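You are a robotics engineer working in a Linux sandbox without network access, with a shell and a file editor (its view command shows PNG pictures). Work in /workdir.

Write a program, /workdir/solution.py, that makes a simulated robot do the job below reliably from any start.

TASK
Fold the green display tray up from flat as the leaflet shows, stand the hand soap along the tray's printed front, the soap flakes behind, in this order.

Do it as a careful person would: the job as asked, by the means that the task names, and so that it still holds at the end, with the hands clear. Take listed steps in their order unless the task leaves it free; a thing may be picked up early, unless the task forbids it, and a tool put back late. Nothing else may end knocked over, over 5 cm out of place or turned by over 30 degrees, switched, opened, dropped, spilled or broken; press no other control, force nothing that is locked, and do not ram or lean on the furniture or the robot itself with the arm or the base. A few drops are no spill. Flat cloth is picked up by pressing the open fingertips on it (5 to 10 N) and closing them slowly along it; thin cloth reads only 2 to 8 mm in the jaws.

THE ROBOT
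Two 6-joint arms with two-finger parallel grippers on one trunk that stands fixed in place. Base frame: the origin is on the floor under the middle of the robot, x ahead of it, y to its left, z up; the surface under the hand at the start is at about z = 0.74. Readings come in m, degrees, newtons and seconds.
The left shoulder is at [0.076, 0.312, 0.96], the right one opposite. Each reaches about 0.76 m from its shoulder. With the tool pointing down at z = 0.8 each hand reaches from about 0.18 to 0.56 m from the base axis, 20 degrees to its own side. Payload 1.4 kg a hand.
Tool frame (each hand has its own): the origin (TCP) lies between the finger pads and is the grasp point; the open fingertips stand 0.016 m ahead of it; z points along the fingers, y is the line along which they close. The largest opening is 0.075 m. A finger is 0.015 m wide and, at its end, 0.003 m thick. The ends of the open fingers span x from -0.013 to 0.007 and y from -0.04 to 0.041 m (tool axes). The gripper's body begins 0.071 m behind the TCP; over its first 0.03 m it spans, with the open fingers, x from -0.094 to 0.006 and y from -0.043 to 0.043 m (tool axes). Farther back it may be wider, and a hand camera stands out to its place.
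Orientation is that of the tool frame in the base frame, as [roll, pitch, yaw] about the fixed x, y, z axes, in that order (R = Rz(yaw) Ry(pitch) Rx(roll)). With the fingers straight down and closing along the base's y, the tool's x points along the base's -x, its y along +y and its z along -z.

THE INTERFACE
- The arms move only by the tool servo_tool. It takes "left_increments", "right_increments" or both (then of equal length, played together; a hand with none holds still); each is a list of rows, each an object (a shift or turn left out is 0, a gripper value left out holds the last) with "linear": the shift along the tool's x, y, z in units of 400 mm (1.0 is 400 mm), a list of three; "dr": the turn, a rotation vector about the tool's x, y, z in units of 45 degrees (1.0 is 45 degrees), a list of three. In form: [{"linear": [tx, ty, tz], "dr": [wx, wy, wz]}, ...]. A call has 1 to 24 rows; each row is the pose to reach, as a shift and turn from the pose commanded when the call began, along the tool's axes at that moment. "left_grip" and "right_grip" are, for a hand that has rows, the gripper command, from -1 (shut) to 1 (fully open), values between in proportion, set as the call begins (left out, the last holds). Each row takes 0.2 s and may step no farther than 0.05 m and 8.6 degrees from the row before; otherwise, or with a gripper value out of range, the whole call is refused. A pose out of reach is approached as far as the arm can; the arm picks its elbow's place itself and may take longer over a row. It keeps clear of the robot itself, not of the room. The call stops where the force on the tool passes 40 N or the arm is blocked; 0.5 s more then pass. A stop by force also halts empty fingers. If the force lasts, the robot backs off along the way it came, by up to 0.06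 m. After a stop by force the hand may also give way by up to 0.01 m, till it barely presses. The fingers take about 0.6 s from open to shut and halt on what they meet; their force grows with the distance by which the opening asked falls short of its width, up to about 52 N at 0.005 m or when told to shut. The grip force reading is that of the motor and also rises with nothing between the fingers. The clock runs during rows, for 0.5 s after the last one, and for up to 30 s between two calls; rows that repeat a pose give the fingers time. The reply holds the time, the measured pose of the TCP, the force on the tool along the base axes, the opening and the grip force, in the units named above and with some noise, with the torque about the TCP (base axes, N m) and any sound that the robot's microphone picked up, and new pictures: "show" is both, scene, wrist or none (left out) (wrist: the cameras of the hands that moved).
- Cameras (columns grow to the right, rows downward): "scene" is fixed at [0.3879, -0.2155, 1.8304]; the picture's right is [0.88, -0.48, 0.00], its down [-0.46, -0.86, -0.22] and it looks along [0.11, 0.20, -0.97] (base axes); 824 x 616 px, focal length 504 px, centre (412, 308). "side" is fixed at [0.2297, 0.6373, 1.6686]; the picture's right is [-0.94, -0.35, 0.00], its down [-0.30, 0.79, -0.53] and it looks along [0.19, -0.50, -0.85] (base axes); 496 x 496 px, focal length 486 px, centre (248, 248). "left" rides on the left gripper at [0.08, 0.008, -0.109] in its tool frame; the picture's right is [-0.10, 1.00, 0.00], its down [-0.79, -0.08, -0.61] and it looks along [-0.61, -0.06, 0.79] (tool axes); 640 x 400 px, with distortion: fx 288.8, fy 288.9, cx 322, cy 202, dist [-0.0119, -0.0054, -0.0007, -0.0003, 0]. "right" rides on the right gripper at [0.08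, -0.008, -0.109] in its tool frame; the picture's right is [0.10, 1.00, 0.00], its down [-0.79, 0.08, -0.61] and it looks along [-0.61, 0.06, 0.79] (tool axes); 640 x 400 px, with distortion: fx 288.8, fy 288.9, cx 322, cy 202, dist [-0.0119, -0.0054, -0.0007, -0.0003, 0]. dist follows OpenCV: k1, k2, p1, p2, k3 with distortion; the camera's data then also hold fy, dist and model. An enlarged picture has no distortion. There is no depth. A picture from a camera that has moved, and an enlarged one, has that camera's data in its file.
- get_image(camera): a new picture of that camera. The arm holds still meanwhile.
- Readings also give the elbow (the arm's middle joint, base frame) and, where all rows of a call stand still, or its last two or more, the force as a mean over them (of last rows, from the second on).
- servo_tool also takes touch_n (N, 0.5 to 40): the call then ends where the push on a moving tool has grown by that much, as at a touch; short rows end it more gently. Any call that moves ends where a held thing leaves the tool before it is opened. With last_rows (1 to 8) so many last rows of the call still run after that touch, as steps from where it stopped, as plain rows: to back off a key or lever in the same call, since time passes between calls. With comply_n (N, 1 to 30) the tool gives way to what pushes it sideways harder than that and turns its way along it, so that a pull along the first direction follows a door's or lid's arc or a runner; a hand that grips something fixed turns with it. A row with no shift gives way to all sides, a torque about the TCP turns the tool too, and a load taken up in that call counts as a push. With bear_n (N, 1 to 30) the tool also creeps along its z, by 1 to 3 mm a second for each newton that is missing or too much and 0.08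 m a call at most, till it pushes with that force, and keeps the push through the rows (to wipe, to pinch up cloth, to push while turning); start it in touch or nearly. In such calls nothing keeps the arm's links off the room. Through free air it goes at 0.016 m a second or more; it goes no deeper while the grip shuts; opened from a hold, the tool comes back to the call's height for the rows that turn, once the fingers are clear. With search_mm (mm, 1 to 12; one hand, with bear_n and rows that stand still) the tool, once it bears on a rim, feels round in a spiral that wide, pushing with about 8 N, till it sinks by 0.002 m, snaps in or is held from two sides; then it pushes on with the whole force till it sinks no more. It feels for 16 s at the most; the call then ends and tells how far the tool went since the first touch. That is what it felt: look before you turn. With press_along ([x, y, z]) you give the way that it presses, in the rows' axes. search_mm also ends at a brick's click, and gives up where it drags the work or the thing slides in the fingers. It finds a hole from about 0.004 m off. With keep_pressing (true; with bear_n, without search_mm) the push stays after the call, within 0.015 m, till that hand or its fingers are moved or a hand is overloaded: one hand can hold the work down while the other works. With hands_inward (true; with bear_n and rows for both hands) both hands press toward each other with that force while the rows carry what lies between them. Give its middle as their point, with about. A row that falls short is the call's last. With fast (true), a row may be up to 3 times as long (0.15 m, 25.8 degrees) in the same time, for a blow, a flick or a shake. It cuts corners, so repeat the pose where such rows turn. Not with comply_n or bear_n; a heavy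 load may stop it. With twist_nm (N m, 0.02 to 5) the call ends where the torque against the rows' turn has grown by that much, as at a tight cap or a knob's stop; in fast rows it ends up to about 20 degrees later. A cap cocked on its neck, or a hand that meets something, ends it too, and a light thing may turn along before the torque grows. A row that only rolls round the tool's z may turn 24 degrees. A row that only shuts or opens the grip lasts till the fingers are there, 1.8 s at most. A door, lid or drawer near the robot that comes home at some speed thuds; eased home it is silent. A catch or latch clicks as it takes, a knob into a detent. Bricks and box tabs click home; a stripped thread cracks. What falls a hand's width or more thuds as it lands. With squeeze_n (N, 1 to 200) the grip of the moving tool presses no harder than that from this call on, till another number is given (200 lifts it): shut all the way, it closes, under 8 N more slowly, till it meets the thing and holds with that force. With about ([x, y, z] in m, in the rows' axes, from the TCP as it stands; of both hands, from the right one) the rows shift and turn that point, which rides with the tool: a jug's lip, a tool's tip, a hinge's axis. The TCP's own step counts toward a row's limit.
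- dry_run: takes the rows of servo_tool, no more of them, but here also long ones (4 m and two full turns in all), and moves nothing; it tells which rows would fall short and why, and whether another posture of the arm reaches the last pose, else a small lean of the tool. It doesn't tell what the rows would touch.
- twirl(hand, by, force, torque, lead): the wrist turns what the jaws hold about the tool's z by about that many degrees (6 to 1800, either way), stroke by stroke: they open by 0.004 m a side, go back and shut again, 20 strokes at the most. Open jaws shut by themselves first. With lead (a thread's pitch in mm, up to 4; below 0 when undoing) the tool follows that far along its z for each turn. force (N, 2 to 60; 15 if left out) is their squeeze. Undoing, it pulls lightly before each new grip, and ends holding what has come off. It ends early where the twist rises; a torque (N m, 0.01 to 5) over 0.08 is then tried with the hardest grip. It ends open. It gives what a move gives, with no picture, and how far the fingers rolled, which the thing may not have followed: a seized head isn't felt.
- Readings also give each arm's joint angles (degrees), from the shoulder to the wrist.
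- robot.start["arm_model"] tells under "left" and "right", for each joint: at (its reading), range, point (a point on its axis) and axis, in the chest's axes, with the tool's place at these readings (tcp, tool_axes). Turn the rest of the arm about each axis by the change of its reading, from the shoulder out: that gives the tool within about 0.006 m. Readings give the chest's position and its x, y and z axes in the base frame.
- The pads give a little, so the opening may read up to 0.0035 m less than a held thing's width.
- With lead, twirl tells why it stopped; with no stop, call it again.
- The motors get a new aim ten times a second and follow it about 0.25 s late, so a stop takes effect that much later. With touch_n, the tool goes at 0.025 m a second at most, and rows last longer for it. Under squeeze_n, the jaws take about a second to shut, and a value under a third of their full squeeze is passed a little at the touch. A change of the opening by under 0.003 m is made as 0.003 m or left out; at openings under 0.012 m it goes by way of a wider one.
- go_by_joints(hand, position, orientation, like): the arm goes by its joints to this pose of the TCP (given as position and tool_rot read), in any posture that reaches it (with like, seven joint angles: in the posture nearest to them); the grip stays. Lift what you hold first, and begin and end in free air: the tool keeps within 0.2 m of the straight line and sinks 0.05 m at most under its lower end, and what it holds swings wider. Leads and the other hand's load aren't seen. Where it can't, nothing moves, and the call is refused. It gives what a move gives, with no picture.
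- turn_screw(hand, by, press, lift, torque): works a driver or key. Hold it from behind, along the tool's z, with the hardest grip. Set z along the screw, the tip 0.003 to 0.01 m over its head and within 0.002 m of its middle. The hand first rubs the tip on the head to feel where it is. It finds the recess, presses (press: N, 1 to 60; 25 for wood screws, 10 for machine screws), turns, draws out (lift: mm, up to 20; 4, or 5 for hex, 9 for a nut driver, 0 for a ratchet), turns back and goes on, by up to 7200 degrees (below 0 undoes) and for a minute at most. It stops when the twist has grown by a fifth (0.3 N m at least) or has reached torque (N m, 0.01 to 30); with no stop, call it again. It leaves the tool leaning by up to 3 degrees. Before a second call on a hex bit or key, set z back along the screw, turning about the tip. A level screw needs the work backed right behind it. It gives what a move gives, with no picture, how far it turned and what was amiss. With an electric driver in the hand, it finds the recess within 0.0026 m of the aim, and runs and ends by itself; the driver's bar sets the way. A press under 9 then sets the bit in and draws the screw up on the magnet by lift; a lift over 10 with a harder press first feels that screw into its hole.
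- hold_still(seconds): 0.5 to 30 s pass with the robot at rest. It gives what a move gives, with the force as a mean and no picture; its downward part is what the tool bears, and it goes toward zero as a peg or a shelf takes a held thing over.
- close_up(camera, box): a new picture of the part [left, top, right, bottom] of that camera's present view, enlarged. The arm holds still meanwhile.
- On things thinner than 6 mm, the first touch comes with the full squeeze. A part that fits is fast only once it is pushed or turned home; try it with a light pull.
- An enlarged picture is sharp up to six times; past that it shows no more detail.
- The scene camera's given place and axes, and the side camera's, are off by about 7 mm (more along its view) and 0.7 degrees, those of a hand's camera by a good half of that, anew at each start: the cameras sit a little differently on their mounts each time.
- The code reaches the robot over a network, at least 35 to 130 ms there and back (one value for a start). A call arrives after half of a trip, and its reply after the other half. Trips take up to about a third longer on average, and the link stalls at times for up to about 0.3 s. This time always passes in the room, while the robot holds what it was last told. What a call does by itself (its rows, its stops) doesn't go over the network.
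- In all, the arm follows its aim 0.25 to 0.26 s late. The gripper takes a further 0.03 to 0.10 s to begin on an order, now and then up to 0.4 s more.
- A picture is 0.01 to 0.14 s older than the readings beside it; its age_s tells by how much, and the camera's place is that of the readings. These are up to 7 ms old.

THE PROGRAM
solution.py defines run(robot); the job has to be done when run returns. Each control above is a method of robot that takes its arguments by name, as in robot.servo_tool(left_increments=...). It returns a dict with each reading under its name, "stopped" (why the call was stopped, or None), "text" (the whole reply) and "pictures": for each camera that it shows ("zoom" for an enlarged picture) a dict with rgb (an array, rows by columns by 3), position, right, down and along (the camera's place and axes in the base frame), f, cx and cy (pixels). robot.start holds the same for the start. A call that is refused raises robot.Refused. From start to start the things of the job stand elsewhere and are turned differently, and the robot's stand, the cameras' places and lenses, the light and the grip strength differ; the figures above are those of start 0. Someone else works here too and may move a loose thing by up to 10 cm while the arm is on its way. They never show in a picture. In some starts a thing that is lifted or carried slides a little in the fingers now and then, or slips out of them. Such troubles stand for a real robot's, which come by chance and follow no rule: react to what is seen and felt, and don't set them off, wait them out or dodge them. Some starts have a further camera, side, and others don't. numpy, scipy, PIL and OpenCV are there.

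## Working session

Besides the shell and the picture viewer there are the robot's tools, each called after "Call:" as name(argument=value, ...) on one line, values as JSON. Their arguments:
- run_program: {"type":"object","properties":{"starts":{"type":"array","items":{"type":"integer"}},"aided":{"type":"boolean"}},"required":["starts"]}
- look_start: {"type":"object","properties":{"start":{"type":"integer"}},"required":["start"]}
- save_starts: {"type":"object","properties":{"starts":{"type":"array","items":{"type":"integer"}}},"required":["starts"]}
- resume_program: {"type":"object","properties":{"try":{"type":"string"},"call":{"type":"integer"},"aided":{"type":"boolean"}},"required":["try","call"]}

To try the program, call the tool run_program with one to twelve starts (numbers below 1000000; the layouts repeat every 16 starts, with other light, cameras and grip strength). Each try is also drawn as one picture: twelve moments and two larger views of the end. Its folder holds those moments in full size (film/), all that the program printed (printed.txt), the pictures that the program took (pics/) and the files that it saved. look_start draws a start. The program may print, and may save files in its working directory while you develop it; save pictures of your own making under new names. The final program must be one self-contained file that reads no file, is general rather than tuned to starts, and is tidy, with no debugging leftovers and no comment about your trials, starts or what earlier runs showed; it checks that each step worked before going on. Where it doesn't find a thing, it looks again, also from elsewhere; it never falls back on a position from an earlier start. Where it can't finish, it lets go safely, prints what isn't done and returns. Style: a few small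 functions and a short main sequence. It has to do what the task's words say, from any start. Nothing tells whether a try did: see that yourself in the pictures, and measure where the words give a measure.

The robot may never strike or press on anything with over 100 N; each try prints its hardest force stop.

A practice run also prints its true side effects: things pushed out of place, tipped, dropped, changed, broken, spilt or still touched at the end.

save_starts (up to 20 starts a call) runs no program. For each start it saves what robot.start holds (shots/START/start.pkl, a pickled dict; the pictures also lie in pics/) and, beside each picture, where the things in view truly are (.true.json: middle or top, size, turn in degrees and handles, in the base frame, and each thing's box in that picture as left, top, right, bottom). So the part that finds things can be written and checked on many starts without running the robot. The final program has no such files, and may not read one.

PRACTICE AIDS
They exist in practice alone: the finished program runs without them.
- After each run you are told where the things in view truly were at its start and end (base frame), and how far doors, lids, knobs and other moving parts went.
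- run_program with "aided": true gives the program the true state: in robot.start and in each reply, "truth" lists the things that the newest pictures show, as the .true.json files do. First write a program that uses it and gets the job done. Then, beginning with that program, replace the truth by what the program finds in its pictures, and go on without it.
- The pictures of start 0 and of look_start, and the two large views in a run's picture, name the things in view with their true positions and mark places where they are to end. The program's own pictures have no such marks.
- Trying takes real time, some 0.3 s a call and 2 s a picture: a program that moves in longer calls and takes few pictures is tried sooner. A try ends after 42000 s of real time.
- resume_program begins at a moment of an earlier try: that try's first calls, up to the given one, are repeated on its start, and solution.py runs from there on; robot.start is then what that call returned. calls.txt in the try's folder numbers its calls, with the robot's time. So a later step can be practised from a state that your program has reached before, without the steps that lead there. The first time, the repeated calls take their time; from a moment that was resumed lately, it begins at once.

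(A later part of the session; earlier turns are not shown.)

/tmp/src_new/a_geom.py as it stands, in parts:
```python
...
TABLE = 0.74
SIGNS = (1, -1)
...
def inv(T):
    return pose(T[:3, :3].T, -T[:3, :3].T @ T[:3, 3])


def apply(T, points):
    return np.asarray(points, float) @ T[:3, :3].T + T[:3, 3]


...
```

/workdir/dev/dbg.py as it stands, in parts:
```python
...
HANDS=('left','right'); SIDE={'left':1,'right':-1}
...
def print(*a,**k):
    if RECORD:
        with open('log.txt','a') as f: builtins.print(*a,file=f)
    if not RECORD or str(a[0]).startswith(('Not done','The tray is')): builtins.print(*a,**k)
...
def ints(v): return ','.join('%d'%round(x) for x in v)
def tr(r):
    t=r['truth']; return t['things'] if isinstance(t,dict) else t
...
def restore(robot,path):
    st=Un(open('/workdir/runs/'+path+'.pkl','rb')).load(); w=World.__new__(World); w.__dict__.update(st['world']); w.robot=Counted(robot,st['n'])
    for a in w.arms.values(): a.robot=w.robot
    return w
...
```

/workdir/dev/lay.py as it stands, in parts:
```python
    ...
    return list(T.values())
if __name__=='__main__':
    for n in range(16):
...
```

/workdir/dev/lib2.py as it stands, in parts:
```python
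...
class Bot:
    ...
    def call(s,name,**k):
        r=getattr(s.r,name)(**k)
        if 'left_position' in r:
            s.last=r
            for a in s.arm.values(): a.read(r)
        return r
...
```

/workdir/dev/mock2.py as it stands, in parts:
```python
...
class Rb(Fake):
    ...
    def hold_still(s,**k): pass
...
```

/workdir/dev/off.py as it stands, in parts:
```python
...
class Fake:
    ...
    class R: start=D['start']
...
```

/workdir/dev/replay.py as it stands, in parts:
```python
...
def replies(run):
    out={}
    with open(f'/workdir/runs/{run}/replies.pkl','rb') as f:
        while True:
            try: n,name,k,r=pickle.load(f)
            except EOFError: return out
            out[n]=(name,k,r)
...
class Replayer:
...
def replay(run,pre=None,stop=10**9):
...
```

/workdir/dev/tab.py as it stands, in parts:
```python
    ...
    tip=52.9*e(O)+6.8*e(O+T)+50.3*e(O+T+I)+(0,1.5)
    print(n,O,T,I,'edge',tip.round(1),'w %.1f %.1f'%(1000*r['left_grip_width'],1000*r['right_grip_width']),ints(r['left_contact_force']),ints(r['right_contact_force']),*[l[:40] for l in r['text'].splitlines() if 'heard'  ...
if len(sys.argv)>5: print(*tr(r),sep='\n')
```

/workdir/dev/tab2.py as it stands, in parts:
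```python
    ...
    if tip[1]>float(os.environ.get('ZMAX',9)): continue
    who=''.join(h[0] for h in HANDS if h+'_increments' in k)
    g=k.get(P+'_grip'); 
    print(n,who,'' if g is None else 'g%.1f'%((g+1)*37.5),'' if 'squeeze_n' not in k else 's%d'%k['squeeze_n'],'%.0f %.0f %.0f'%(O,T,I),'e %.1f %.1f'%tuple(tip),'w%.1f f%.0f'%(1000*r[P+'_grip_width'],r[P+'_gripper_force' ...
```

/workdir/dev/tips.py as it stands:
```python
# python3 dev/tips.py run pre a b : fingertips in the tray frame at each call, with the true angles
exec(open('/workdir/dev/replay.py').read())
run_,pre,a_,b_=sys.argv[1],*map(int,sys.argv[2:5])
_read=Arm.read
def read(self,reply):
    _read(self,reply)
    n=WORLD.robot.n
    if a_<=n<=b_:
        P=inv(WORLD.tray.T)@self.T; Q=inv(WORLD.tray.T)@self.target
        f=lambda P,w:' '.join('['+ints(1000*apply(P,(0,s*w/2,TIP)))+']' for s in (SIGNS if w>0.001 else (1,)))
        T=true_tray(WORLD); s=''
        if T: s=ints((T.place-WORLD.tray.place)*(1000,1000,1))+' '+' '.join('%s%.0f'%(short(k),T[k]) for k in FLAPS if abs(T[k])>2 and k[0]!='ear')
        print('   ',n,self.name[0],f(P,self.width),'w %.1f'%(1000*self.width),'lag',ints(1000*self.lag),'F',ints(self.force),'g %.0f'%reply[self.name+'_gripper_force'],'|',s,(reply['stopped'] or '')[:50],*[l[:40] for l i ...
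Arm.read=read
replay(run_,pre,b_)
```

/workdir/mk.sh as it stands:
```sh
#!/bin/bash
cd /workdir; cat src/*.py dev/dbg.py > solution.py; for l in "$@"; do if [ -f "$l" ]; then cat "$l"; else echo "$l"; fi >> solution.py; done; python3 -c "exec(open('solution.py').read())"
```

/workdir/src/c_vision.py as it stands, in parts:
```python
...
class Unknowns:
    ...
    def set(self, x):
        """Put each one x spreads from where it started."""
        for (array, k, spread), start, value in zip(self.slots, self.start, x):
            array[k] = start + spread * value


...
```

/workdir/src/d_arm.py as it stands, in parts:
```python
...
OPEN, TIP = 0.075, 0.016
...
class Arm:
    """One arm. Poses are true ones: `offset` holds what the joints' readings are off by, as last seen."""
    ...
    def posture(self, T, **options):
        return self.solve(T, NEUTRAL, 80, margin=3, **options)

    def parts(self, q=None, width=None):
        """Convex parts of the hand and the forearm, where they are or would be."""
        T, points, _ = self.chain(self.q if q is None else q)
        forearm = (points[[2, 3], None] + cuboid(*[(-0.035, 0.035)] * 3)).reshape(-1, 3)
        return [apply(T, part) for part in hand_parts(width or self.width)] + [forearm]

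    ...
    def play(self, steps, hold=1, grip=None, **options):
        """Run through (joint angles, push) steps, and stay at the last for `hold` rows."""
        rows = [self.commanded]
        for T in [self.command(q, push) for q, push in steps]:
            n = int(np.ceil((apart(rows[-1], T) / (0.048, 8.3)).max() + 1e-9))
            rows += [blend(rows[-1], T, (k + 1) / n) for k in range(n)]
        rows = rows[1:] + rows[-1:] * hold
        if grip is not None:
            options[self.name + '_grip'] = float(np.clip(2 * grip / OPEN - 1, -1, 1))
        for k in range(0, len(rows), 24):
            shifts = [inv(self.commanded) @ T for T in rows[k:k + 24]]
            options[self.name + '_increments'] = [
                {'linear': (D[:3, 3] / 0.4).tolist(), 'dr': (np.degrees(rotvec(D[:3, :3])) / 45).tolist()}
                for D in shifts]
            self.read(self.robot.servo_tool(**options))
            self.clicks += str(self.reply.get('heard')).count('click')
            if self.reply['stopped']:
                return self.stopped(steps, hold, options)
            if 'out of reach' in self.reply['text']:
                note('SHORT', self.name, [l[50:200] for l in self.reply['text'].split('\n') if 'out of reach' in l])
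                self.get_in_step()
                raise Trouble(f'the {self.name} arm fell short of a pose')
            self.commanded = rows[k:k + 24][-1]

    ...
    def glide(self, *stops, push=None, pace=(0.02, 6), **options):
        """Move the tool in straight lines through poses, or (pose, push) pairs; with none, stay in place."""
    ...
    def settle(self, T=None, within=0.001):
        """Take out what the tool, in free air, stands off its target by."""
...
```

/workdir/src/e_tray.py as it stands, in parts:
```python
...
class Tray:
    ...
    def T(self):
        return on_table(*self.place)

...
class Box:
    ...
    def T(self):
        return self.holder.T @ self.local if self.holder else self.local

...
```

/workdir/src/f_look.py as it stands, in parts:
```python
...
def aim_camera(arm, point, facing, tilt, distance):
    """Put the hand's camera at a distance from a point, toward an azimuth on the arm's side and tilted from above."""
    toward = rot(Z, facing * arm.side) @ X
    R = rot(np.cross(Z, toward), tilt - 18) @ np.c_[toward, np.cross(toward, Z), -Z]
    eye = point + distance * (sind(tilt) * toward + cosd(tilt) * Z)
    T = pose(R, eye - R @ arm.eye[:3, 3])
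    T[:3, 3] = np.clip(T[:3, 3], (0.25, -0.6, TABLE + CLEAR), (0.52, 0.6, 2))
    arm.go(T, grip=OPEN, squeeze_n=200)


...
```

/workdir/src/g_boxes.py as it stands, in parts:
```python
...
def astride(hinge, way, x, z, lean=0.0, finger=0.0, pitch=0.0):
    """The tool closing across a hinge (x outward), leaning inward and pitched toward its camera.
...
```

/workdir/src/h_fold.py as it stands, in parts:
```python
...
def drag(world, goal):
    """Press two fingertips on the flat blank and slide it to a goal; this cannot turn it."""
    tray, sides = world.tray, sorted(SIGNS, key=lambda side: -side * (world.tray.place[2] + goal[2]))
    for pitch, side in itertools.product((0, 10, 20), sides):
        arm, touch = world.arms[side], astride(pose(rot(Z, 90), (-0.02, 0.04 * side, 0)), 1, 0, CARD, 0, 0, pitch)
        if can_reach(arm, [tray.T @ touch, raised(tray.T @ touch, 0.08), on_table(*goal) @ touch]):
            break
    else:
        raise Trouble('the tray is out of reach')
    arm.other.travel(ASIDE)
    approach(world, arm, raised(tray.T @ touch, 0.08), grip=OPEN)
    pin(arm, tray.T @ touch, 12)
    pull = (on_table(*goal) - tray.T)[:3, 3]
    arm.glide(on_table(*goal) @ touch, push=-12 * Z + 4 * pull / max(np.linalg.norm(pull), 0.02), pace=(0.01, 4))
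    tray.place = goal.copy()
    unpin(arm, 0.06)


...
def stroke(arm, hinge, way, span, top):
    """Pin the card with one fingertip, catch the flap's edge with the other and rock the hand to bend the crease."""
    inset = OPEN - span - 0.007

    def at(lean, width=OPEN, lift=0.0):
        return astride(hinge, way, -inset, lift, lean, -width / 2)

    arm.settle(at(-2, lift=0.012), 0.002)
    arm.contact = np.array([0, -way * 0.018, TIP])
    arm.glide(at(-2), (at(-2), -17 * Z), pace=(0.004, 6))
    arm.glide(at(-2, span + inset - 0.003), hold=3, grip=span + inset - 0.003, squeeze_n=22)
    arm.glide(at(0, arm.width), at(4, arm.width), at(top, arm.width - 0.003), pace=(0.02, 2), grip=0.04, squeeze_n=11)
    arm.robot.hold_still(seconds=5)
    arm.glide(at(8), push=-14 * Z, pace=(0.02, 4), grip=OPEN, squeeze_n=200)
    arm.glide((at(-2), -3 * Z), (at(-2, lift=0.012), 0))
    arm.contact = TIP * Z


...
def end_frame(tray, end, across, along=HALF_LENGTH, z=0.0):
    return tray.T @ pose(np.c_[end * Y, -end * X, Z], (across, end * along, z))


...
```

```bash
cd /workdir && grep -n "SHORT\|^\[" runs/071_start21/log.txt | tail -22 | head -4 | cut -c1-220; cat > dev/gap.py <<'EOF'
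exec(open('/workdir/dev/replay.py').read())
from scipy.optimize import nnls
def dist(A,B):
    D=(A[:,None]-B[None]).reshape(-1,3)
    M=np.r_[D.T*1000,1e3*np.ones((1,len(D)))]; x,_=nnls(M,np.r_[0,0,0,1e3],maxiter=5000); return np.linalg.norm(D.T@x/x.sum())*1000
NAMES=['f+','f-','body','cam','wrist','fore']
def gap(A,B):
    d=np.array([[dist(a,b) for b in B] for a in A]); k=np.argsort(d,axis=None)[:3]
    return ' '.join('%s/%s %.0f'%(NAMES[i],NAMES[j],d[i,j]) for i,j in zip(*np.unravel_index(k,d.shape)))
if __name__=='__main__' and len(sys.argv)>3:
    run_=sys.argv[1]; R=replies(run_); rb=Replayer(run_,0,0); arms=[Arm(rb,s) for s in SIGNS]
    for n in range(int(sys.argv[2]),int(sys.argv[3])+1):
        r=R[n][2]
        if isinstance(r,str) or 'left_position' not in r: continue
        for a in arms: a.read(r)
        print(n,''.join(h[0] for h in HANDS if h+'_increments' in R[n][1]),gap(*[a.parts(a.reading) for a in arms]),[l[l.find('(row'):][:100] for l in r['text'].split('\n') if 'out of reach' in l])
EOF
python3 dev/gap.py 071_start21 602 608; grep "^\[" runs/071_start21/log.txt | tail -5 | cut -c1-50;  python3 dev/gap.py 071_start16 583 592; python3 dev/tips.py 071_start16 535 555 558 | tail -n +3
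```

```text
70:[347] 1032s 0.438,0.004,-49 err -9,3,-0.0 W+35/36 W-82/81
73:[369] 1115s 0.443,-0.008,-47 err -9,3,-0.1 W+83/83 W-83/81
78:[379] 1132s 0.442,-0.007,-47 err -10,4,-0.1 W+83/83 W-83/81
81:[395] 1178s 0.411,-0.004,-1 err -10,2,-0.7 W+82/82 W-82/82
602 r f-/f+ 93 f-/f- 93 body/f+ 96 []
603 l f-/f+ 92 f+/f+ 94 f-/f- 95 []
604 l f-/body 22 f-/cam 31 f-/f+ 33 ['(row 10: the arm would meet the other arm; short by 0.005 m and 1.0 degrees)']
606 l f-/body 21 f-/cam 25 f-/f+ 32 ['(row 1: the arm would meet the other arm; short by 0.023 m and 8.0 degrees)']
607  f-/body 21 f-/cam 25 f-/f+ 32 []
608 l f-/body 20 f-/cam 25 f-/f+ 31 []
[451] 1366s 0.412,-0.002,-0 err -10,4,-0.2 W+83/83
[482] 1478s 0.413,-0.001,-0 err -9,5,-0.1 W+82/83 
[539] 1637s 0.413,0.001,4 err -10,4,-0.4 W+88/88 W
[551] 1661s 0.413,0.003,4 err -10,6,-0.5 W+89/88 W
[583] 1779s 0.413,0.003,4 err -10,6,-0.4 W+89/88 W
583 r body/f+ 114 body/f- 116 f-/f+ 132 []
584 r body/f+ 96 body/f- 99 f-/f+ 106 []
585 l f-/f+ 107 f-/f- 109 f+/f+ 109 []
586 l f-/cam 32 f-/body 38 f-/f+ 50 []
587 l f-/cam 34 f-/body 39 f-/f+ 50 []
588 l f-/cam 34 f-/body 38 f-/f+ 50 []
589 l f-/cam 34 f-/body 39 f-/f+ 50 []
590 r f-/cam 34 f-/body 39 f-/f+ 50 []
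591 l f-/cam 29 f-/body 30 body/body 35 []
592 l body/body 32 f-/body 33 body/cam 39 []
  pk 546 l 0.93 tip 2,1,-1 T -1,-1,0
    555 r [1,-237,31] w 0.0 lag 1,-1,1 F -6,2,2 g 40 | 7,-4,-1 W+87 W-88 O+90 T+94 I+86 I-18 
    556 r [-3,-211,1] w 0.0 lag -3,1,-1 F -4,2,0 g 0 | 7,-3,-1 W+87 W-88 O+90 T+94 I+86 I-19 stopped in row 8 (right hand): the force on the to
STOP stopped in row 8 (right hand): the force on the tool passed its limit at 40 N (the readings are from after the
    556 l [-21,13,0] w 0.0 lag -1,3,-3 F -2,2,4 g 40 | 7,-3,-1 W+87 W-88 O+90 T+94 I+86 I-19 stopped in row 8 (right hand): the force on the to
    557 l [-22,15,-3] w 0.0 lag -2,5,-6 F -2,0,15 g 40 | 7,-3,-1 W+87 W-88 O+90 T+94 I+86 I-19 
Trouble: stopped in row 8 (right hand): the force on the tool passed its limit at 40 N (the readings are from after the stop); the commanded pose is now the measured one
    558 l [-20,15,0] [-20,-3,9] w 19.6 lag 2,-9,7 F 2,-3,6 g 0 | 7,-2,-1 W+87 W-88 O+90 T+94 I+86 I-19 
stop 559
```

```bash
cd /workdir && cat > /tmp/g.py <<'EOF'
import sys; sys.argv=['x']
exec(open('/workdir/dev/gap.py').read())
for run_ in ['071_start16','071_start17','071_start21','071_start28','071_start29']:
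    R=replies(run_); rb=Replayer(run_,0,0); arms=[Arm(rb,s) for s in SIGNS]; best={}
    for n,(nm,k,r) in R.items():
        if isinstance(r,str) or nm!='servo_tool': continue
        if np.linalg.norm(np.subtract(r['left_position'],r['right_position']))>0.13: continue
        for a in arms: a.read(r)
        A,B=[a.parts(a.reading) for a in arms]
        if 'out of reach' in r['text']: continue
        for i in range(5):
            for j in range(5):
                key=tuple(sorted((NAMES[i].rstrip('+-'),NAMES[j].rstrip('+-')))); d=dist(A[i],B[j])
                if d<best.get(key,(45,))[0]: best[key]=(round(d),n)
    print(run_,best)
w=restore(Replayer('070_start9',395,0),'070_start9/pre461')
for across,pitch in ((28,0),(38,0),(45,0),(28,-15),(38,-15),(38,-25),(45,-15)):
  out=[]
  for x0 in (0.36,0.44):
    w.tray.place[:]=x0,0,0; end=1
    pres,pin_=w.arms[end],w.arms[-end]
    hinge=end_frame(w.tray,end,-0.02)
    T=astride(end_frame(w.tray,end,across/1000),end,-0.013,0.050,-72,0,pitch); q,m=pres.posture(T); B=pres.parts(q,0.0001); out.append('miss %.1f'%(1000*m))
  for x,z,wd,lean in ((20,80,54,0),(20,40,54,0),(18,18,54,0),(1.5,12,17,0),(20,16,75,0)):
    qp,m=pin_.posture(astride(hinge,end,x/1000,z/1000,lean,wd/2000,35)); out.append(' '.join(gap(pin_.parts(qp,wd/1000),B).split()[:4]))
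  print(across,pitch,' | '.join(out))
EOF
python3 /tmp/g.py
```

```text
071_start16 {('f', 'f'): (11, 461), ('body', 'f'): (5, 458), ('cam', 'f'): (29, 591), ('body', 'body'): (2, 474), ('body', 'cam'): (29, 613), ('f', 'wrist'): (44, 458), ('cam', 'wrist'): (38, 474), ('body', 'wrist'): (37, 474)}
071_start17 {('f', 'f'): (15, 567), ('body', 'f'): (16, 651), ('body', 'body'): (8, 658), ('cam', 'f'): (39, 651), ('body', 'cam'): (40, 658)}
071_start21 {('f', 'f'): (17, 515), ('body', 'f'): (12, 511), ('cam', 'f'): (25, 630), ('body', 'body'): (16, 518), ('body', 'cam'): (30, 536), ('f', 'wrist'): (42, 616), ('cam', 'wrist'): (37, 516), ('body', 'wrist'): (38, 516)}
071_start28 {('f', 'f'): (9, 641), ('body', 'f'): (15, 641), ('cam', 'f'): (42, 538), ('body', 'body'): (8, 667), ('body', 'cam'): (42, 559), ('body', 'wrist'): (43, 663)}
071_start29 {('f', 'f'): (12, 532), ('body', 'f'): (7, 532), ('cam', 'f'): (30, 432), ('body', 'cam'): (30, 451), ('body', 'body'): (6, 539), ('cam', 'wrist'): (36, 448), ('body', 'wrist'): (41, 448)}
28 0 miss 0.0 | miss 0.0 | f+/body 29 f+/f- 34 | f+/body 20 f+/f- 25 | f+/body 16 f+/f- 20 | body/body 16 f+/f- 21 | f+/body 15 f+/f- 19
38 0 miss 0.0 | miss 0.0 | f+/body 37 f+/cam 42 | f+/body 29 f+/f- 34 | f+/body 25 body/body 26 | body/body 21 f+/f- 31 | f+/body 24 f+/f- 29
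45 0 miss 0.0 | miss 0.0 | f+/cam 42 f+/body 43 | f+/body 35 f+/cam 37 | body/body 30 f+/body 31 | body/body 26 f+/f- 38 | f+/body 30 body/body 33
28 -15 miss 0.0 | miss 5.8 | f+/f- 43 f+/body 43 | f+/f- 33 f+/body 34 | f+/f- 28 body/body 29 | f-/f- 23 f-/f+ 24 | f+/f- 27 f+/body 29
38 -15 miss 0.0 | miss 9.4 | f+/body 49 f+/f- 51 | f+/body 41 f+/f- 41 | body/body 35 f+/f- 36 | body/body 32 f-/f- 32 | f+/f- 35 f+/body 36
38 -25 miss 12.2 | miss 40.2 | f+/body 39 f+/f- 43 | f+/body 30 f-/f- 32 | f+/body 26 body/body 27 | f-/f- 23 f-/f+ 24 | f+/body 25 body/body 27
45 -15 miss 0.0 | miss 12.0 | f+/body 53 f+/f- 56 | f+/body 45 f+/f- 46 | body/body 39 f+/f- 41 | body/body 36 f-/f- 38 | f+/body 40 f+/f- 41
```

```bash
cd /workdir && cat > /tmp/g.py <<'EOF'
exec(open('/workdir/dev/replay.py').read())
R=replies('071_start16'); rb=Replayer('071_start16',0,0); a=Arm(rb,-1)
for n in (226,556):
    nm,k,r=R[n]; print(n,r['stopped'],r['time_s']-R[n-1][2]['time_s'],R[n-1][2]['right_joint angles'],r['right_joint angles'])
    print([(np.array(x['linear'])*400).round(1).tolist()+(np.array(x['dr'])*45).round(1).tolist() for x in k['right_increments']],{q:v for q,v in k.items() if 'incre' not in q})
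for n in list(range(238,246))+list(range(580,585)):
    r=R[n][2]; print(n,r.get('right_contact_force'),end='; ')
print(a.limits.tolist())
EOF
python3 /tmp/g.py; grep -v "^  box\|left the tool" runs/071_start29/log.txt | cut -c1-130 | tail -75 | head -24
```

```text
226 stopped in row 6 (right hand): the force on the tool passed its limit at 40 N (the readings are from after the stop); the commanded pose is now the measured one 1.7000000000000455 [25.2, 61.2, 0.0, 59.5, 59.6, 85.9, -13.1] [25.3, 62.5, 0.0, 60.5, 57.1, 86.0, -13.1]
[[12.8, 0.4, 30.3, -0.7, 2.9, 0.2], [13.1, 0.1, 34.3, -0.7, 2.9, 0.2], [13.3, -0.2, 38.3, -0.7, 2.9, 0.2], [20.6, -2.1, 56.7, -0.3, 4.3, 0.2], [28.7, -3.9, 74.8, 0.1, 5.7, 0.2], [37.5, -5.4, 92.5, 0.4, 7.1, 0.1], [37.5, -5.4, 92.5, 0.4, 7.1, 0.1]] {}
556 stopped in row 8 (right hand): the force on the tool passed its limit at 40 N (the readings are from after the stop); the commanded pose is now the measured one 2.2999999999999545 [-9.1, 54.9, 0.0, 80.9, 54.4, 45.4, -15.2] [-5.8, 57.5, 0.0, 84.3, 46.3, 44.4, -11.2]
[[8.5, -7.2, 12.1, 0.4, 1.3, 0.9], [10.0, -15.0, 19.8, 1.1, 1.6, 1.1], [11.1, -23.5, 26.7, 1.8, 1.7, 0.9], [12.2, -31.9, 33.7, 2.4, 1.9, 0.6], [3.3, -11.0, 28.1, 1.9, 0.3, -1.0], [4.6, -0.8, 34.7, 0.9, 0.6, -0.7], [5.8, 9.4, 41.2, -0.1, 0.9, -0.5], [5.8, 9.4, 41.2, -0.1, 0.9, -0.5]] {}
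238 [4.4, -0.4, 2.5]; 239 [-1.5, -1.2, 2.3]; 240 None; 241 [-3.3, -0.6, 2.0]; 242 [-11.0, -3.9, 1.1]; 243 [0.5, 2.1, 21.5]; 244 [7.5, 1.8, 14.5]; 245 [6.7, 2.2, 14.7]; 580 [7.5, -2.7, -3.8]; 581 [0.5, -0.8, -3.6]; 582 [5.6, -2.7, -1.1]; 583 [0.2, -1.6, 3.1]; 584 [-1.8, -0.2, 17.3]; [[-148.0, 173.0], [-88.0, 118.0], [2.0, 175.0], [-88.0, 88.0], [2.0, 178.0], [-118.0, 118.0]]
== stand flakes box 1 in the tray
  aside flakes [ 0.7085 -0.404 ] [ 0.45 -0.25]
  pk 788 r 1.00 tip 0,3,-1 f 1,0,0,0,0,0
  grip 90 0 -33 0.0682
Trouble: a box was not gripped squarely
[798] 2348s 0.385,-0.000,-1 err -1,-7,-0.7 W+90/89 W-88/89 E++87/90 E-+85/90 O+93/90 T+93/93 I+95/86 E+-91/90 E--88/90 O-92/90 T-8
== stand flakes box 1 in the tray
  aside flakes [ 0.7095 -0.4041] [ 0.45 -0.25]
  pk 808 r 0.99 tip -1,3,-1 f 1,0,0,0,0,1
Trouble: the fingers did not get round a box
[817] 2390s 0.385,0.000,-1 err -1,-7,-0.6 W+90/89 W-88/89 E++87/90 E-+85/90 O+93/90 T+93/93 I+95/86 E+-91/90 E--88/90 O-92/90 T-89
== stand flakes box 1 in the tray
  aside flakes [ 0.7109 -0.4043] [ 0.45 -0.25]
  pk 827 r 0.95 tip 0,3,0 f 1,0,0,0,0,0
  grip 90 0 -33 0.0
Trouble: a box was not gripped squarely
[838] 2447s 0.385,0.000,-1 err -1,-7,-0.7 W+90/89 W-88/89 E++87/90 E-+85/90 O+93/90 T+93/93 I+95/86 E+-91/90 E--88/90 O-92/90 T-89
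== stand flakes box 1 in the tray
  aside flakes [ 0.7119 -0.4046] [ 0.45 -0.25]
  pk 848 r 1.00 tip -2,3,-1 f 26,-7,0,0,0,0
Trouble: the right arm cannot reach that far
[852] 2482s 0.385,-0.000,-1 err -1,-7,-0.6 W+90/89 W-88/89 E++87/90 E-+85/90 O+93/90 T+93/93 I+95/86 E+-91/90 E--88/90 O-92/90 T-8
== stand flakes box 1 in the tray
  pk 863 r 1.00 tip 1,0,1 f 2,-2,0,0,0,0
```

```bash
cd /workdir && for s in 17 28 29 21; do echo "-- $s"; grep "^\[\|Trouble" runs/071_start$s/log.txt | grep -v " E" | head -24 | sed -E 's/ [0-9]+s / /; s/ err [^ ]+//' | cut -c1-60 | tr '\n' ';'; echo; done
```

```text
-- 17
[50] 0.299,0.048,-47;[132] 0.363,0.006,-46;[151] 0.365,0.004,-46 W-5/7;[168] 0.371,-0.000,-45 W-10/11;[185] 0.380,-0.006,-44 W-16/17;[203] 0.385,-0.010,-44 W-33/35;[226] 0.373,-0.005,-30 W-82/82;[245] 0.373,-0.004,-30 W-81/82;[263] 0.377,-0.006,-30 W-81/82;[283] 0.378,-0.007,-30 W-81/81;[303] 0.380,-0.008,-30 W-81/81;[320] 0.380,-0.007,-30 W+5/6 W-81/81;[337] 0.379,-0.005,-30 W+7/8 W-81/81;[354] 0.375,-0.002,-30 W+10/11 W-81/81;[371] 0.371,0.002,-31 W+19/20 W-81/81;[390] 0.369,0.005,-31 W+36/36 W-81/81;[413] 0.375,-0.005,-30 W+84/84 W-81/79;[424] 0.373,-0.003,-29 W+84/84 W-86/79;[444] 0.381,-0.003,-1 W+83/83 W-82/82;
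-- 28
[37] 0.453,-0.110,16;[113] 0.382,-0.004,15;[134] 0.381,-0.003,16 W-8/9;[151] 0.384,-0.003,15 W-10/10;[168] 0.392,-0.003,15 W-17/18;[188] 0.396,-0.003,14 W-32/33;[205] 0.381,0.003,15 W-32/33;[228] 0.370,0.004,30 W-82/82;[245] 0.369,0.003,30 W+6/7 W-82/82;[262] 0.368,0.002,30 W+8/9 W-81/82;[279] 0.366,-0.001,30 W+8/9 W-81/81;[296] 0.364,-0.003,30 W+9/11 W-81/81;[313] 0.362,-0.006,30 W+10/11 W-81/81;[330] 0.360,-0.008,30 W+9/11 W-81/81;[347] 0.355,-0.012,31 W+15/17 W-81/81;[365] 0.354,-0.014,30 W+33/35 W-81/81;[389] 0.374,0.004,30 W+84/84 W-85/80;[400] 0.373,0.003,30 W+84/84 W-87/80;[419] 0.381,0.003,0 W+82/83 W-83/82;
-- 29
[37] 0.462,0.051,65;[93] 0.423,0.016,67;[112] 0.422,0.014,67;[132] 0.422,0.014,67 W-10/11;[151] 0.426,0.019,66 W-17/18;[172] 0.429,0.022,66 W-34/34;[198] 0.398,0.006,39 W-82/83;[215] 0.400,0.008,39 W+2/4 W-82/82;[232] 0.399,0.007,39 W+7/10 W-82/82;[249] 0.397,0.004,39 W+14/16 W-82/82;[267] 0.395,0.001,40 W+26/29 W-82/82;[290] 0.409,0.004,39 W+84/83 W-82/82;[300] 0.409,0.003,39 W+83/83 W-82/82;[319] 0.385,0.004,1 W+82/83 W-82/83;Trouble: a box was not gripped squarely;Trouble: a box was not gripped squarely;Trouble: a box was not gripped squarely;Trouble: a box was not gripped squarely;Trouble: a box was not gripped squarely;Trouble: the fingers did not get round a box;Trouble: a box was not gripped squarely;Trouble: the right arm cannot reach that far;Trouble: no more flakes can be found and taken;Trouble: no more flakes can be found and taken;
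-- 21
[37] 0.473,0.102,-5;[81] 0.448,0.013,-4;[99] 0.446,0.013,-4;[116] 0.444,0.013,-4;[133] 0.441,0.014,-4;[150] 0.439,0.014,-5 W-9/9;[167] 0.442,0.015,-4 W-15/13;[184] 0.444,0.015,-4 W-19/19;[201] 0.452,0.016,-5 W-26/26;Trouble: a wall was not gripped;[220] 0.466,0.016,-5 W-26/27;[237] 0.445,0.000,-5 W-25/27;[261] 0.442,-0.004,-48 W-82/82;[278] 0.443,-0.006,-48 W+6/8 W-82/82;[295] 0.442,-0.005,-48 W+9/10 W-82/82;[312] 0.440,-0.002,-48 W+9/11 W-82/81;[329] 0.439,0.001,-49 W+19/20 W-82/81;[347] 0.438,0.004,-49 W+35/36 W-82/81;[369] 0.443,-0.008,-47 W+83/83 W-83/81;[379] 0.442,-0.007,-47 W+83/83 W-83/81;[395] 0.411,-0.004,-1 W+82/82 W-82/82;Trouble: it found no way there; nothing moved;Trouble: the left arm fell short of a pose;Trouble: the left arm fell short of a pose;
```

```bash
cd /workdir && cat > dev/strokes.py <<'EOF'
exec(open('/workdir/dev/replay.py').read())
for run_ in sys.argv[1:]:
    R=replies(run_); rb=Replayer(run_,0,0); arms={h:Arm(rb,SIDE[h]) for h in HANDS}; print(run_)
    pres=sorted(int(os.path.basename(p)[3:-4]) for p in glob.glob(f'/workdir/runs/{run_}/pre*.pkl'))
    for n,(nm,k,r) in R.items():
        if k.get('squeeze_n')!=22: continue
        h='left' if 'left_increments' in k else 'right'; a=arms[h]
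        w=restore(rb,f'{run_}/pre{max(p for p in pres if p<n)}'); a.offset=w.arms[SIDE[h]].usual_offset
        def ang(m): return {x['name'][19:]:x['now'] for x in tr(R[m][2]) if 'now' in x}
        m=n+1
        while R[m][0]!='hold_still' and m<n+5: m+=1
        A0,A1=ang(n-1),ang(m); f=max(A0,key=lambda f:A1.get(f,0)-A0[f])
        out=[]
        for j in (n-1,n):
            a.read(R[j][2]); P=[apply(a.T,(0,s*a.width/2,TIP))[2]-TABLE for s in SIGNS]; out.append('z %4.1f %4.1f w%.1f F%2.0f'%(*(1000*np.array(P)),1000*a.width,a.force[2]))
        print(' ',n,h[0],'%-10s'%f[:10],'%4.0f>%4.0f>%4.0f>%4.0f'%(A0[f],ang(n).get(f,0),A1[f],ang(m+2).get(f,0)),*out,'g%.0f'%R[n][2][h+'_gripper_force'],'| w%.1f'%(1000*R[m][2][h+'_grip_width']),'STOP' if any(R[j][2].get('stopped') for j in range(n-1,m+2)) else '')
EOF
python3 dev/strokes.py 071_start17 071_start21 071_start28
```

```text
071_start17
  147 r front wall    0>   1>  21>   7 z -4.8 -2.4 w74.9 F20 z -3.9 -1.8 w68.4 F15 g16 | w63.7 
  164 r front wall    7>   7>  11>  11 z -4.7 -2.2 w74.9 F19 z -3.9 -1.8 w67.0 F14 g10 | w40.7 
  181 r front wall   11>  12>  39>  17 z -5.0 -2.4 w74.5 F20 z -4.2 -2.0 w66.6 F16 g9 | w47.9 
  198 r front wall   17>  18>  65>  35 z -5.2 -2.6 w74.9 F20 z -4.4 -2.1 w66.6 F16 g9 | w46.8 
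  241 r right oute    0>   0>   0>   0 z -4.5 -7.1 w74.9 F19 z -3.7 -6.2 w65.5 F15 g4 | w38.9 
  259 r back wall     0>   0>   0>   0 z -4.6 -7.4 w74.5 F21 z -3.9 -6.3 w66.6 F15 g11 | w41.8 
  279 r back wall     0>   0>   0>   0 z -4.7 -7.2 w74.5 F20 z -3.7 -5.6 w65.9 F14 g6 | w41.8 
  299 r back wall     0>   0>   2>   2 z -4.9 -7.6 w74.9 F20 z -3.5 -5.8 w66.2 F14 g8 | w38.9 
  316 r back wall     2>   2>   6>   6 z -4.7 -7.4 w74.5 F20 z -3.8 -6.1 w67.3 F14 g0 | w41.4 
  333 r back wall     6>   6>   8>   8 z -4.6 -7.2 w74.9 F19 z -3.6 -5.9 w66.2 F12 g6 | w38.9 
  350 r back wall     8>   8>  11>  11 z -4.5 -7.1 w74.9 F20 z -3.8 -6.3 w66.2 F14 g7 | w40.3 
  367 r back wall    11>  11>  44>  20 z -4.7 -7.3 w74.9 F20 z -3.5 -6.0 w65.2 F14 g4 | w49.0 
  385 r back wall    20>  20>  69>  36 z -4.5 -7.1 w74.9 F20 z -3.4 -5.8 w64.8 F14 g0 | w45.7 
  524 l left inner   -0>  -0>  28>  10 z -2.3 -0.0 w74.9 F20 z -1.9  0.4 w66.2 F18 g5 | w52.2 
  531 l left inner   10>  10>  40>  19 z -2.1  0.2 w74.9 F21 z -2.1  0.3 w65.9 F19 g1 | w50.8 
  612 r right inne    0>   0>  26>   9 z -5.0 -6.6 w74.9 F18 z -4.7 -6.2 w65.5 F15 g3 | w50.8 
  622 r right inne    9>  10>  40>  18 z -4.9 -6.6 w74.9 F20 z -4.7 -6.3 w65.9 F17 g5 | w51.5 
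071_start21
  95 r front wall    0>   1>   0>   0 z -4.9 -3.3 w75.0 F20 z -3.7 -3.1 w66.1 F18 g7 | w39.0 
  112 r right fron    0>   0>   0>   0 z -5.2 -3.3 w74.9 F20 z -3.7 -3.2 w66.5 F19 g9 | w41.0 
  129 r right back    0>   0>   0>   0 z -5.2 -3.3 w74.9 F21 z -4.1 -3.1 w66.3 F18 g7 | w39.1 
  146 r front wall    0>   1>  25>   9 z -5.9 -3.3 w75.0 F20 z -4.3 -3.0 w67.3 F19 g14 | w63.1 
  163 r front wall    9>  10>  34>  13 z -5.6 -3.0 w75.0 F20 z -4.4 -3.1 w66.1 F19 g7 | w49.0 
  180 r front wall   13>  14>  42>  19 z -5.0 -3.0 w75.0 F18 z -4.0 -3.1 w66.7 F18 g8 | w48.5 
  197 r front wall   19>  19>  51>  26 z -4.9 -3.0 w75.0 F20 z -3.9 -2.8 w65.2 F18 g0 | w46.9 
  274 r back wall     1>   1>  23>   8 z -5.1 -8.1 w74.9 F19 z -3.6 -6.3 w66.3 F14 g6 | w62.1 
  291 r back wall     8>   8>  10>  10 z -5.0 -8.0 w74.9 F20 z -3.6 -6.4 w66.7 F15 g8 | w39.0 
  308 r back wall    10>  10>  11>  11 z -4.9 -7.9 w74.7 F20 z -3.7 -6.4 w65.5 F15 g4 | w40.5 
  325 r back wall    11>  11>  43>  20 z -4.9 -7.9 w74.9 F21 z -3.7 -6.4 w66.3 F15 g5 | w49.2 
  342 r back wall    20>  20>  68>  36 z -4.8 -7.8 w74.9 F19 z -3.5 -6.2 w65.5 F14 g2 | w46.2 
  470 l left inner    0>   0>  24>   8 z -6.7 -4.1 w75.0 F19 z -6.6 -4.2 w65.2 F16 g2 | w52.8 
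  477 l left inner    8>   8>  39>  17 z -7.0 -4.5 w74.9 F18 z -6.5 -4.2 w64.6 F17 g0 | w47.5 
  570 r right inne    0>   0>  26>   9 z -5.2 -7.2 w75.0 F20 z -5.1 -6.9 w65.5 F18 g2 | w52.4 
  578 r right inne    9>   9>  38>  17 z -5.2 -7.0 w74.9 F20 z -4.8 -6.9 w65.5 F18 g2 | w50.7 
071_start28
  130 l back wall     0>   0>  24>   9 z -1.0 -3.0 w74.8 F22 z -0.9 -2.4 w68.0 F18 g16 | w62.4 
  147 l back wall     9>   9>  10>  10 z -0.9 -3.0 w74.5 F21 z -0.7 -2.6 w67.5 F17 g16 | w39.2 
  164 l back wall    10>  10>  41>  18 z -0.8 -3.0 w75.1 F21 z -1.0 -2.7 w67.0 F18 g11 | w48.9 
  184 l back wall    18>  18>  64>  33 z -1.0 -3.0 w74.8 F20 z -1.0 -2.9 w65.1 F17 g0 | w46.2 
  241 l front wall    1>   1>   7>   7 z -4.9 -2.0 w74.8 F20 z -4.5 -1.8 w67.5 F16 g16 | w39.7 
  258 l front wall    7>   7>   9>   9 z -4.9 -2.0 w74.5 F20 z -4.3 -1.6 w67.5 F14 g13 | w39.2 
  275 l front wall    9>   9>   9>   9 z -5.2 -2.2 w74.8 F20 z -4.1 -1.5 w65.9 F15 g10 | w41.6 
  292 l front wall    9>   9>  11>  11 z -4.8 -2.0 w74.8 F20 z -4.1 -1.4 w65.9 F16 g5 | w38.6 
  309 l front wall   11>  11>  11>  11 z -4.8 -2.0 w74.8 F20 z -4.1 -1.5 w65.1 F14 g4 | w38.3 
  326 l front wall   11>  11>  11>  11 z -4.7 -1.9 w74.8 F20 z -4.0 -1.5 w65.6 F15 g9 | w40.5 
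  343 l front wall   11>  11>  39>  17 z -5.0 -2.1 w74.5 F20 z -3.9 -1.3 w65.9 F16 g5 | w49.1 
  360 l front wall   17>  17>  66>  35 z -4.9 -2.0 w75.1 F20 z -4.0 -1.4 w66.7 F14 g0 | w47.0 
  497 l right inne   -0>  -0>  27>  10 z -4.6 -2.8 w74.8 F20 z -4.4 -2.7 w65.9 F17 g3 | w50.8 
  506 l right inne   10>  10>  40>  19 z -4.4 -2.9 w74.5 F21 z -4.4 -2.9 w66.2 F19 g0 | w47.5 
  598 r left inner    0>  -0>  26>   9 z -2.5 -4.9 w75.1 F21 z -2.2 -4.5 w66.7 F17 g11 | w51.3 
  608 r left inner    9>   9>  41>  17 z -2.2 -4.5 w74.8 F18 z -1.8 -4.2 w65.1 F17 g3 | w47.0 
```

```bash
cd /workdir && for x in "071_start28 134 146 148" "071_start28 151 163 165" "071_start28 228 240 242" "071_start28 296 308 310" "071_start17 226 240 242" "071_start21 81 94 96" "071_start21 133 145 147"; do python3 dev/tips.py $x | grep "^    " | cut -c1-120; done
```

```text
    146 l [-49,62,-1] [-123,62,-3] w 74.5 lag -4,1,-4 F 1,0,21 g 0 | -3,4,0 W-9 
    147 l [-48,63,-1] [-116,63,-3] w 67.5 lag -5,1,-4 F -6,2,17 g 16 | -4,4,0 W-9 
    148 l [-54,62,0] [-87,62,20] w 39.2 lag 2,3,-10 F -6,2,15 g 0 | 1,4,0 W-10 
    163 l [-48,62,-1] [-123,62,-3] w 75.1 lag -3,1,-4 F 0,1,21 g 0 | -2,5,1 W-10 
    164 l [-49,62,-1] [-116,62,-3] w 67.0 lag -5,1,-4 F -5,0,18 g 11 | -4,4,1 W-10 
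    165 l [-55,61,0] [-95,61,28] w 48.9 lag -4,0,-8 F -8,2,17 g 12 | 5,5,0 W-41 
    240 l [120,61,-4] [45,61,-2] w 74.8 lag -1,0,-5 F -3,1,20 g 0 | -4,5,0 W-82 
    241 l [113,60,-4] [45,60,-2] w 67.5 lag 1,1,-5 F 6,-1,16 g 16 | -3,5,0 W-82 
    242 l [107,59,16] [49,59,0] w 59.7 lag 2,0,-4 F 4,0,14 g 7 | -4,4,0 W+23 W-82 
    308 l [121,61,-5] [46,61,-2] w 74.8 lag 0,1,-5 F -3,1,20 g 0 | -4,5,0 W+11 W-81 
    309 l [112,59,-4] [47,60,-1] w 65.1 lag 2,0,-4 F 6,-2,14 g 4 | -2,6,0 W+11 W-81 
    310 l [84,58,21] [53,58,0] w 38.3 lag -1,-3,-11 F 0,-1,17 g 0 | -6,2,1 W+11 W-81 
    240 r [45,-61,-3] [120,-61,-6] w 74.9 lag -1,0,-6 F 1,-1,19 g 0 | -5,0,-1 W-82 
    241 r [47,-60,-2] [113,-60,-5] w 65.5 lag 2,-1,-5 F 6,2,15 g 4 | -3,-1,-1 W-82 
    242 r [53,-59,-1] [93,-59,10] w 42.1 lag -2,2,-7 F 3,3,14 g 0 | -4,1,-1 W-82 
    94 r [-124,-61,-5] [-49,-61,-3] w 75.0 lag -4,-1,-6 F -2,-1,20 g 0 | 11,-4,0  
    95 r [-118,-62,-4] [-52,-62,-3] w 66.1 lag -7,-1,-5 F -5,-1,18 g 7 | 11,-4,0  
    96 r [-96,-61,10] [-55,-61,-3] w 42.4 lag 0,-1,-9 F -4,-3,17 g 0 | 10,-3,0  
    145 r [-123,-61,-6] [-48,-62,-3] w 75.0 lag -3,-1,-6 F 1,1,20 g 0 | 11,-4,1  
    146 r [-119,-63,-4] [-51,-63,-3] w 67.3 lag -7,-2,-5 F -3,2,19 g 14 | 10,-4,0  
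    147 r [-113,-63,15] [-50,-63,-3] w 65.7 lag -6,-2,-6 F -7,-2,19 g 6 | 10,-4,0 W-24 
```

```bash
cd /workdir && cat > /tmp/x.py <<'EOF'
def stroke(arm, hinge, way, span, top):
    inset = OPEN - span - 0.007
    def at(lean, width=OPEN, lift=0.0):
        return astride(hinge, way, -inset, lift, lean, -width / 2)
    def show(tag):
        P=inv(hinge)@arm.T; t={x['name'][19:]:x for x in tr(arm.reply)}
        builtins.print(tag,'in %.0f,%.0f'%tuple(1000*apply(P,(0,-way*arm.width/2,TIP))[::2]),'out %.0f,%.0f'%tuple(1000*apply(P,(0,way*arm.width/2,TIP))[::2]),'w%.1f g%.0f'%(1000*arm.width,arm.reply[arm.name+'_gripper_force']),ints(arm.force),[t[k]['now'] for k in ('front wall','back wall') if k in t and t[k]['now']<78],[x['centre'][:2] for x in t.values() if x['name']=='green display tray'])
    arm.settle(at(-2, lift=0.012), 0.002)
    arm.contact = np.array([0, -way * 0.018, TIP])
    arm.glide(at(-2), (at(-2), -10 * Z), (at(-2), -14 * Z), (at(-2), -18 * Z), (at(-2), -PIN * Z), pace=(0.004, 6)); show('pin')
    arm.glide(at(-2, span + inset - 0.003), hold=3, grip=span + inset - 0.003, squeeze_n=22); show('close')
    arm.glide(hold=2, grip=0.045, squeeze_n=SQ); show('squeeze')
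    for lean in (4,10,16,22,30,38,45):
        arm.glide(at(lean,arm.width), pace=(0.02, 2),hold=0); show(lean)
    arm.robot.hold_still(seconds=5)
    arm.glide(at(8), push=-14 * Z, pace=(0.02, 4), grip=OPEN, squeeze_n=200)
    arm.glide((at(-2), -3 * Z), (at(-2, lift=0.012), 0)); show('end')
    arm.contact = TIP * Z
_restore=restore
def restore(*a):
    w=_restore(*a); w.tray.pressed=set(); return w
EOF
./mk.sh /tmp/x.py "RESUME='071_start28/pre228'" "TRIES=2" "PIN,SQ=21,15"
```

```text
(no output)
```

Call:
resume_program(try="071_start28", call=228, aided=true)

```text
start 28: the program ran to its end; ended at 675 s after 54 calls; force stops 0; side effects: none; picture: runs/072_start28/film.png
truly, at the start (base frame, m): green display tray middle [0.451, -0.103, 0.741], turned 107.0 degrees; hand soap box middle [0.424, 0.277, 0.78], turned -45.0 degrees; hand soap box middle [0.553, 0.211, 0.78], turned 27.0 degrees; hand soap box middle [0.559, 0.118, 0.78], turned -78.0 degrees; soap flakes box middle [0.478, -0.506, 0.802], turned -36.0 degrees; soap flakes box middle [0.543, -0.374, 0.802], turned -57.0 degrees; green display tray right inner wall middle [0.394, 0.083, 0.741], turned to 0.0 degrees (shut 90.0, open 0.0); green display tray left back ear middle [0.407, -0.255, 0.741], turned to 0.0 degrees (shut 90.0, open 0.0); green display tray right wall top middle [0.403, 0.055, 0.741], turned to 0.0 degrees (shut 90.0, open 0.0); green display tray left inner wall middle [0.508, -0.289, 0.741], turned to 0.0 degrees (shut 90.0, open 0.0)
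truly, at the end (base frame, m): green display tray middle [0.362, 0.003, 0.741], turned 121.0 degrees; hand soap box middle [0.415, 0.522, 0.78], turned 31.0 degrees; hand soap box middle [0.292, 0.509, 0.78], turned 41.0 degrees; hand soap box middle [0.555, 0.264, 0.78], turned -5.0 degrees; soap flakes box middle [0.478, -0.506, 0.802], turned -36.0 degrees; soap flakes box middle [0.322, -0.523, 0.802], turned -41.0 degrees; green display tray left back ear middle [0.372, -0.144, 0.766], turned to -1.2 degrees (shut 90.0, open 0.0); green display tray right front ear middle [0.367, 0.16, 0.752], turned to 1.1 degrees (shut 90.0, open 0.0); green display tray right inner wall middle [0.263, 0.17, 0.742], turned to -0.0 degrees (shut 90.0, open 0.0); green display tray right wall top middle [0.278, 0.145, 0.742], turned to -0.0 degrees (shut 90.0, open 0.0); green display tray right outer wall middle [0.293, 0.119, 0.742], turned to 0.2 degrees (shut 90.0, open 0.0); green display tray right back ear middle [0.238, 0.083, 0.766], turned to -1.1 degrees (shut 90.0, open 0.0); green display tray left wall top middle [0.446, -0.139, 0.742], turned to -0.0 degrees (shut 90.0, open 0.0); green display tray left inner wall middle [0.461, -0.164, 0.742], turned to -0.0 degrees (shut 90.0, open 0.0); green display tray left outer wall middle [0.431, -0.113, 0.742], turned to 0.2 degrees (shut 90.0, open 0.0); green display tray back wall middle [0.306, -0.03, 0.768], turned to 81.4 degrees (shut 90.0, open 0.0)
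truly, parts that move: green display tray right inner wall turns from 90 (shut) to 0 (open) degrees: 0 at the start, 0 to 0 on the way, -0 at the end; green display tray left back ear turns from 90 (shut) to 0 (open) degrees: 0 at the start, -4.2 to 0 on the way, -1.2 at the end; green display tray right wall top turns from 90 (shut) to 0 (open) degrees: 0 at the start, 0 to 0 on the way, -0 at the end; green display tray left inner wall turns from 90 (shut) to 0 (open) degrees: 0 at the start, 0 to 0 on the way, -0 at the end; green display tray right front ear turns from 90 (shut) to 0 (open) degrees: 0 at the start, 0 to 1.2 on the way, 1.1 at the end; green display tray right outer wall turns from 90 (shut) to 0 (open) degrees: 0 at the start, 0 to 1.3 on the way, 0.2 at the end; green display tray right back ear turns from 90 (shut) to 0 (open) degrees: 0 at the start, -4.2 to 0 on the way, -1.1 at the end; green display tray left wall top turns from 90 (shut) to 0 (open) degrees: 0 at the start, 0 to 0 on the way, -0 at the end
pin in -17,-5 out 58,-8 w74.8 g0 1,-3,23 [1.2] []
close in -16,-5 out 51,-7 w67.2 g17 4,-2,19 [1.5] []
squeeze in -16,-5 out 51,-7 w67.2 g16 4,-1,20 [1.5] []
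4 in -16,-4 out 51,-1 w67.0 g14 3,-2,19 [7.6] []
10 in -16,-4 out 49,6 w66.4 g12 4,-2,19 [14.9] []
16 in -16,-4 out 46,12 w64.5 g10 4,-1,19 [22.9] []
22 in -13,-4 out 41,17 w58.3 g6 4,0,18 [27.9] []
30 in -11,-3 out 27,18 w43.5 g0 3,-2,18 [8.4] []
38 in -12,-4 out 21,22 w42.9 g0 2,0,23 [8.4] []
45 in -13,-4 out 17,27 w42.9 g0 1,1,24 [8.4] []
end in -16,12 out 59,9 w74.8 g0 1,-1,-4 [8.4] []
pin in -17,-5 out 58,-8 w74.8 g0 0,-1,25 [8.4] []
close in -16,-4 out 50,-7 w66.7 g11 2,0,19 [8.4] []
squeeze in -16,-4 out 50,-7 w66.4 g10 2,0,19 [8.4] []
4 in -16,-4 out 50,-0 w65.9 g16 4,-2,20 [15.5] []
10 in -17,-4 out 48,6 w65.3 g12 4,-1,20 [22.9] []
16 in -13,-4 out 43,11 w57.5 g9 2,0,20 [26.1] []
22 in -8,-3 out 38,15 w49.4 g16 4,-2,18 [26.8] []
30 in -9,-3 out 34,21 w49.1 g15 3,2,21 [35.2] []
38 in -10,-3 out 29,27 w48.9 g13 3,2,24 [44.0] []
45 in -10,-4 out 24,31 w48.9 g13 2,2,23 [50.9] []
end in -14,13 out 61,10 w75.1 g0 -1,0,-3 [23.5] []
```

```bash
cd /workdir && cat > /tmp/x.py <<'EOF'
def stroke(arm, hinge, way, span, top):
    gap = span - 0.0015
    def at(lean, width=gap, x=-0.002, lift=0.0):
        return astride(hinge, way, x, lift, lean, -width / 2)
    def show(tag):
        P=inv(hinge)@arm.T; t={x['name'][19:]:x for x in tr(arm.reply)}
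        builtins.print(tag,'in %.0f'%(1000*apply(P,(0,-way*arm.width/2,TIP))[0]),'out %.0f,%.0f'%tuple(1000*apply(P,(0,way*arm.width/2,TIP))[::2]),'w%.1f g%.0f'%(1000*arm.width,arm.reply[arm.name+'_gripper_force']),ints(arm.force),[t[k]['now'] for k in ('front wall','back wall') if k in t and t[k]['now']<78],ints(1000*(inv(hinge)@np.r_[t['']['centre'],1])[:1]))
    arm.glide(at(-2, 0.068, -0.006, 0.012), grip=0.068)
    arm.settle(within=0.002)
    arm.contact = np.array([0, -way * 0.012, TIP])
    arm.glide(at(-2, 0.068, -0.006), (at(-2, 0.068, -0.006), -6 * Z), pace=(0.004, 6)); show('pin')
    arm.glide(at(-2), hold=4, grip=gap, squeeze_n=30); show('close')
    arm.glide(*[(at(-2), -f * Z) for f in (10,14,18,PIN)]); show('pin')
    arm.glide(hold=5, grip=0.04, squeeze_n=SQ); show('squeeze')
    for lean in (4,10,16,22,30,38,45):
        arm.glide(at(lean), pace=(0.02, 2),hold=0); show(lean)
    arm.robot.hold_still(seconds=5)
    arm.glide(at(8,OPEN,-0.012), push=-14 * Z, pace=(0.02, 4), grip=OPEN, squeeze_n=200)
    arm.glide((at(-2,OPEN,-0.012), -3 * Z), (at(-2,OPEN,-0.012,0.012), 0)); show('end')
    arm.contact = TIP * Z
_restore=restore
def restore(*a):
    w=_restore(*a); w.tray.pressed=set(); return w
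EOF
./mk.sh /tmp/x.py "RESUME='071_start28/pre228'" "TRIES=2" "PIN,SQ=20,14"
```

```text
(no output)
```

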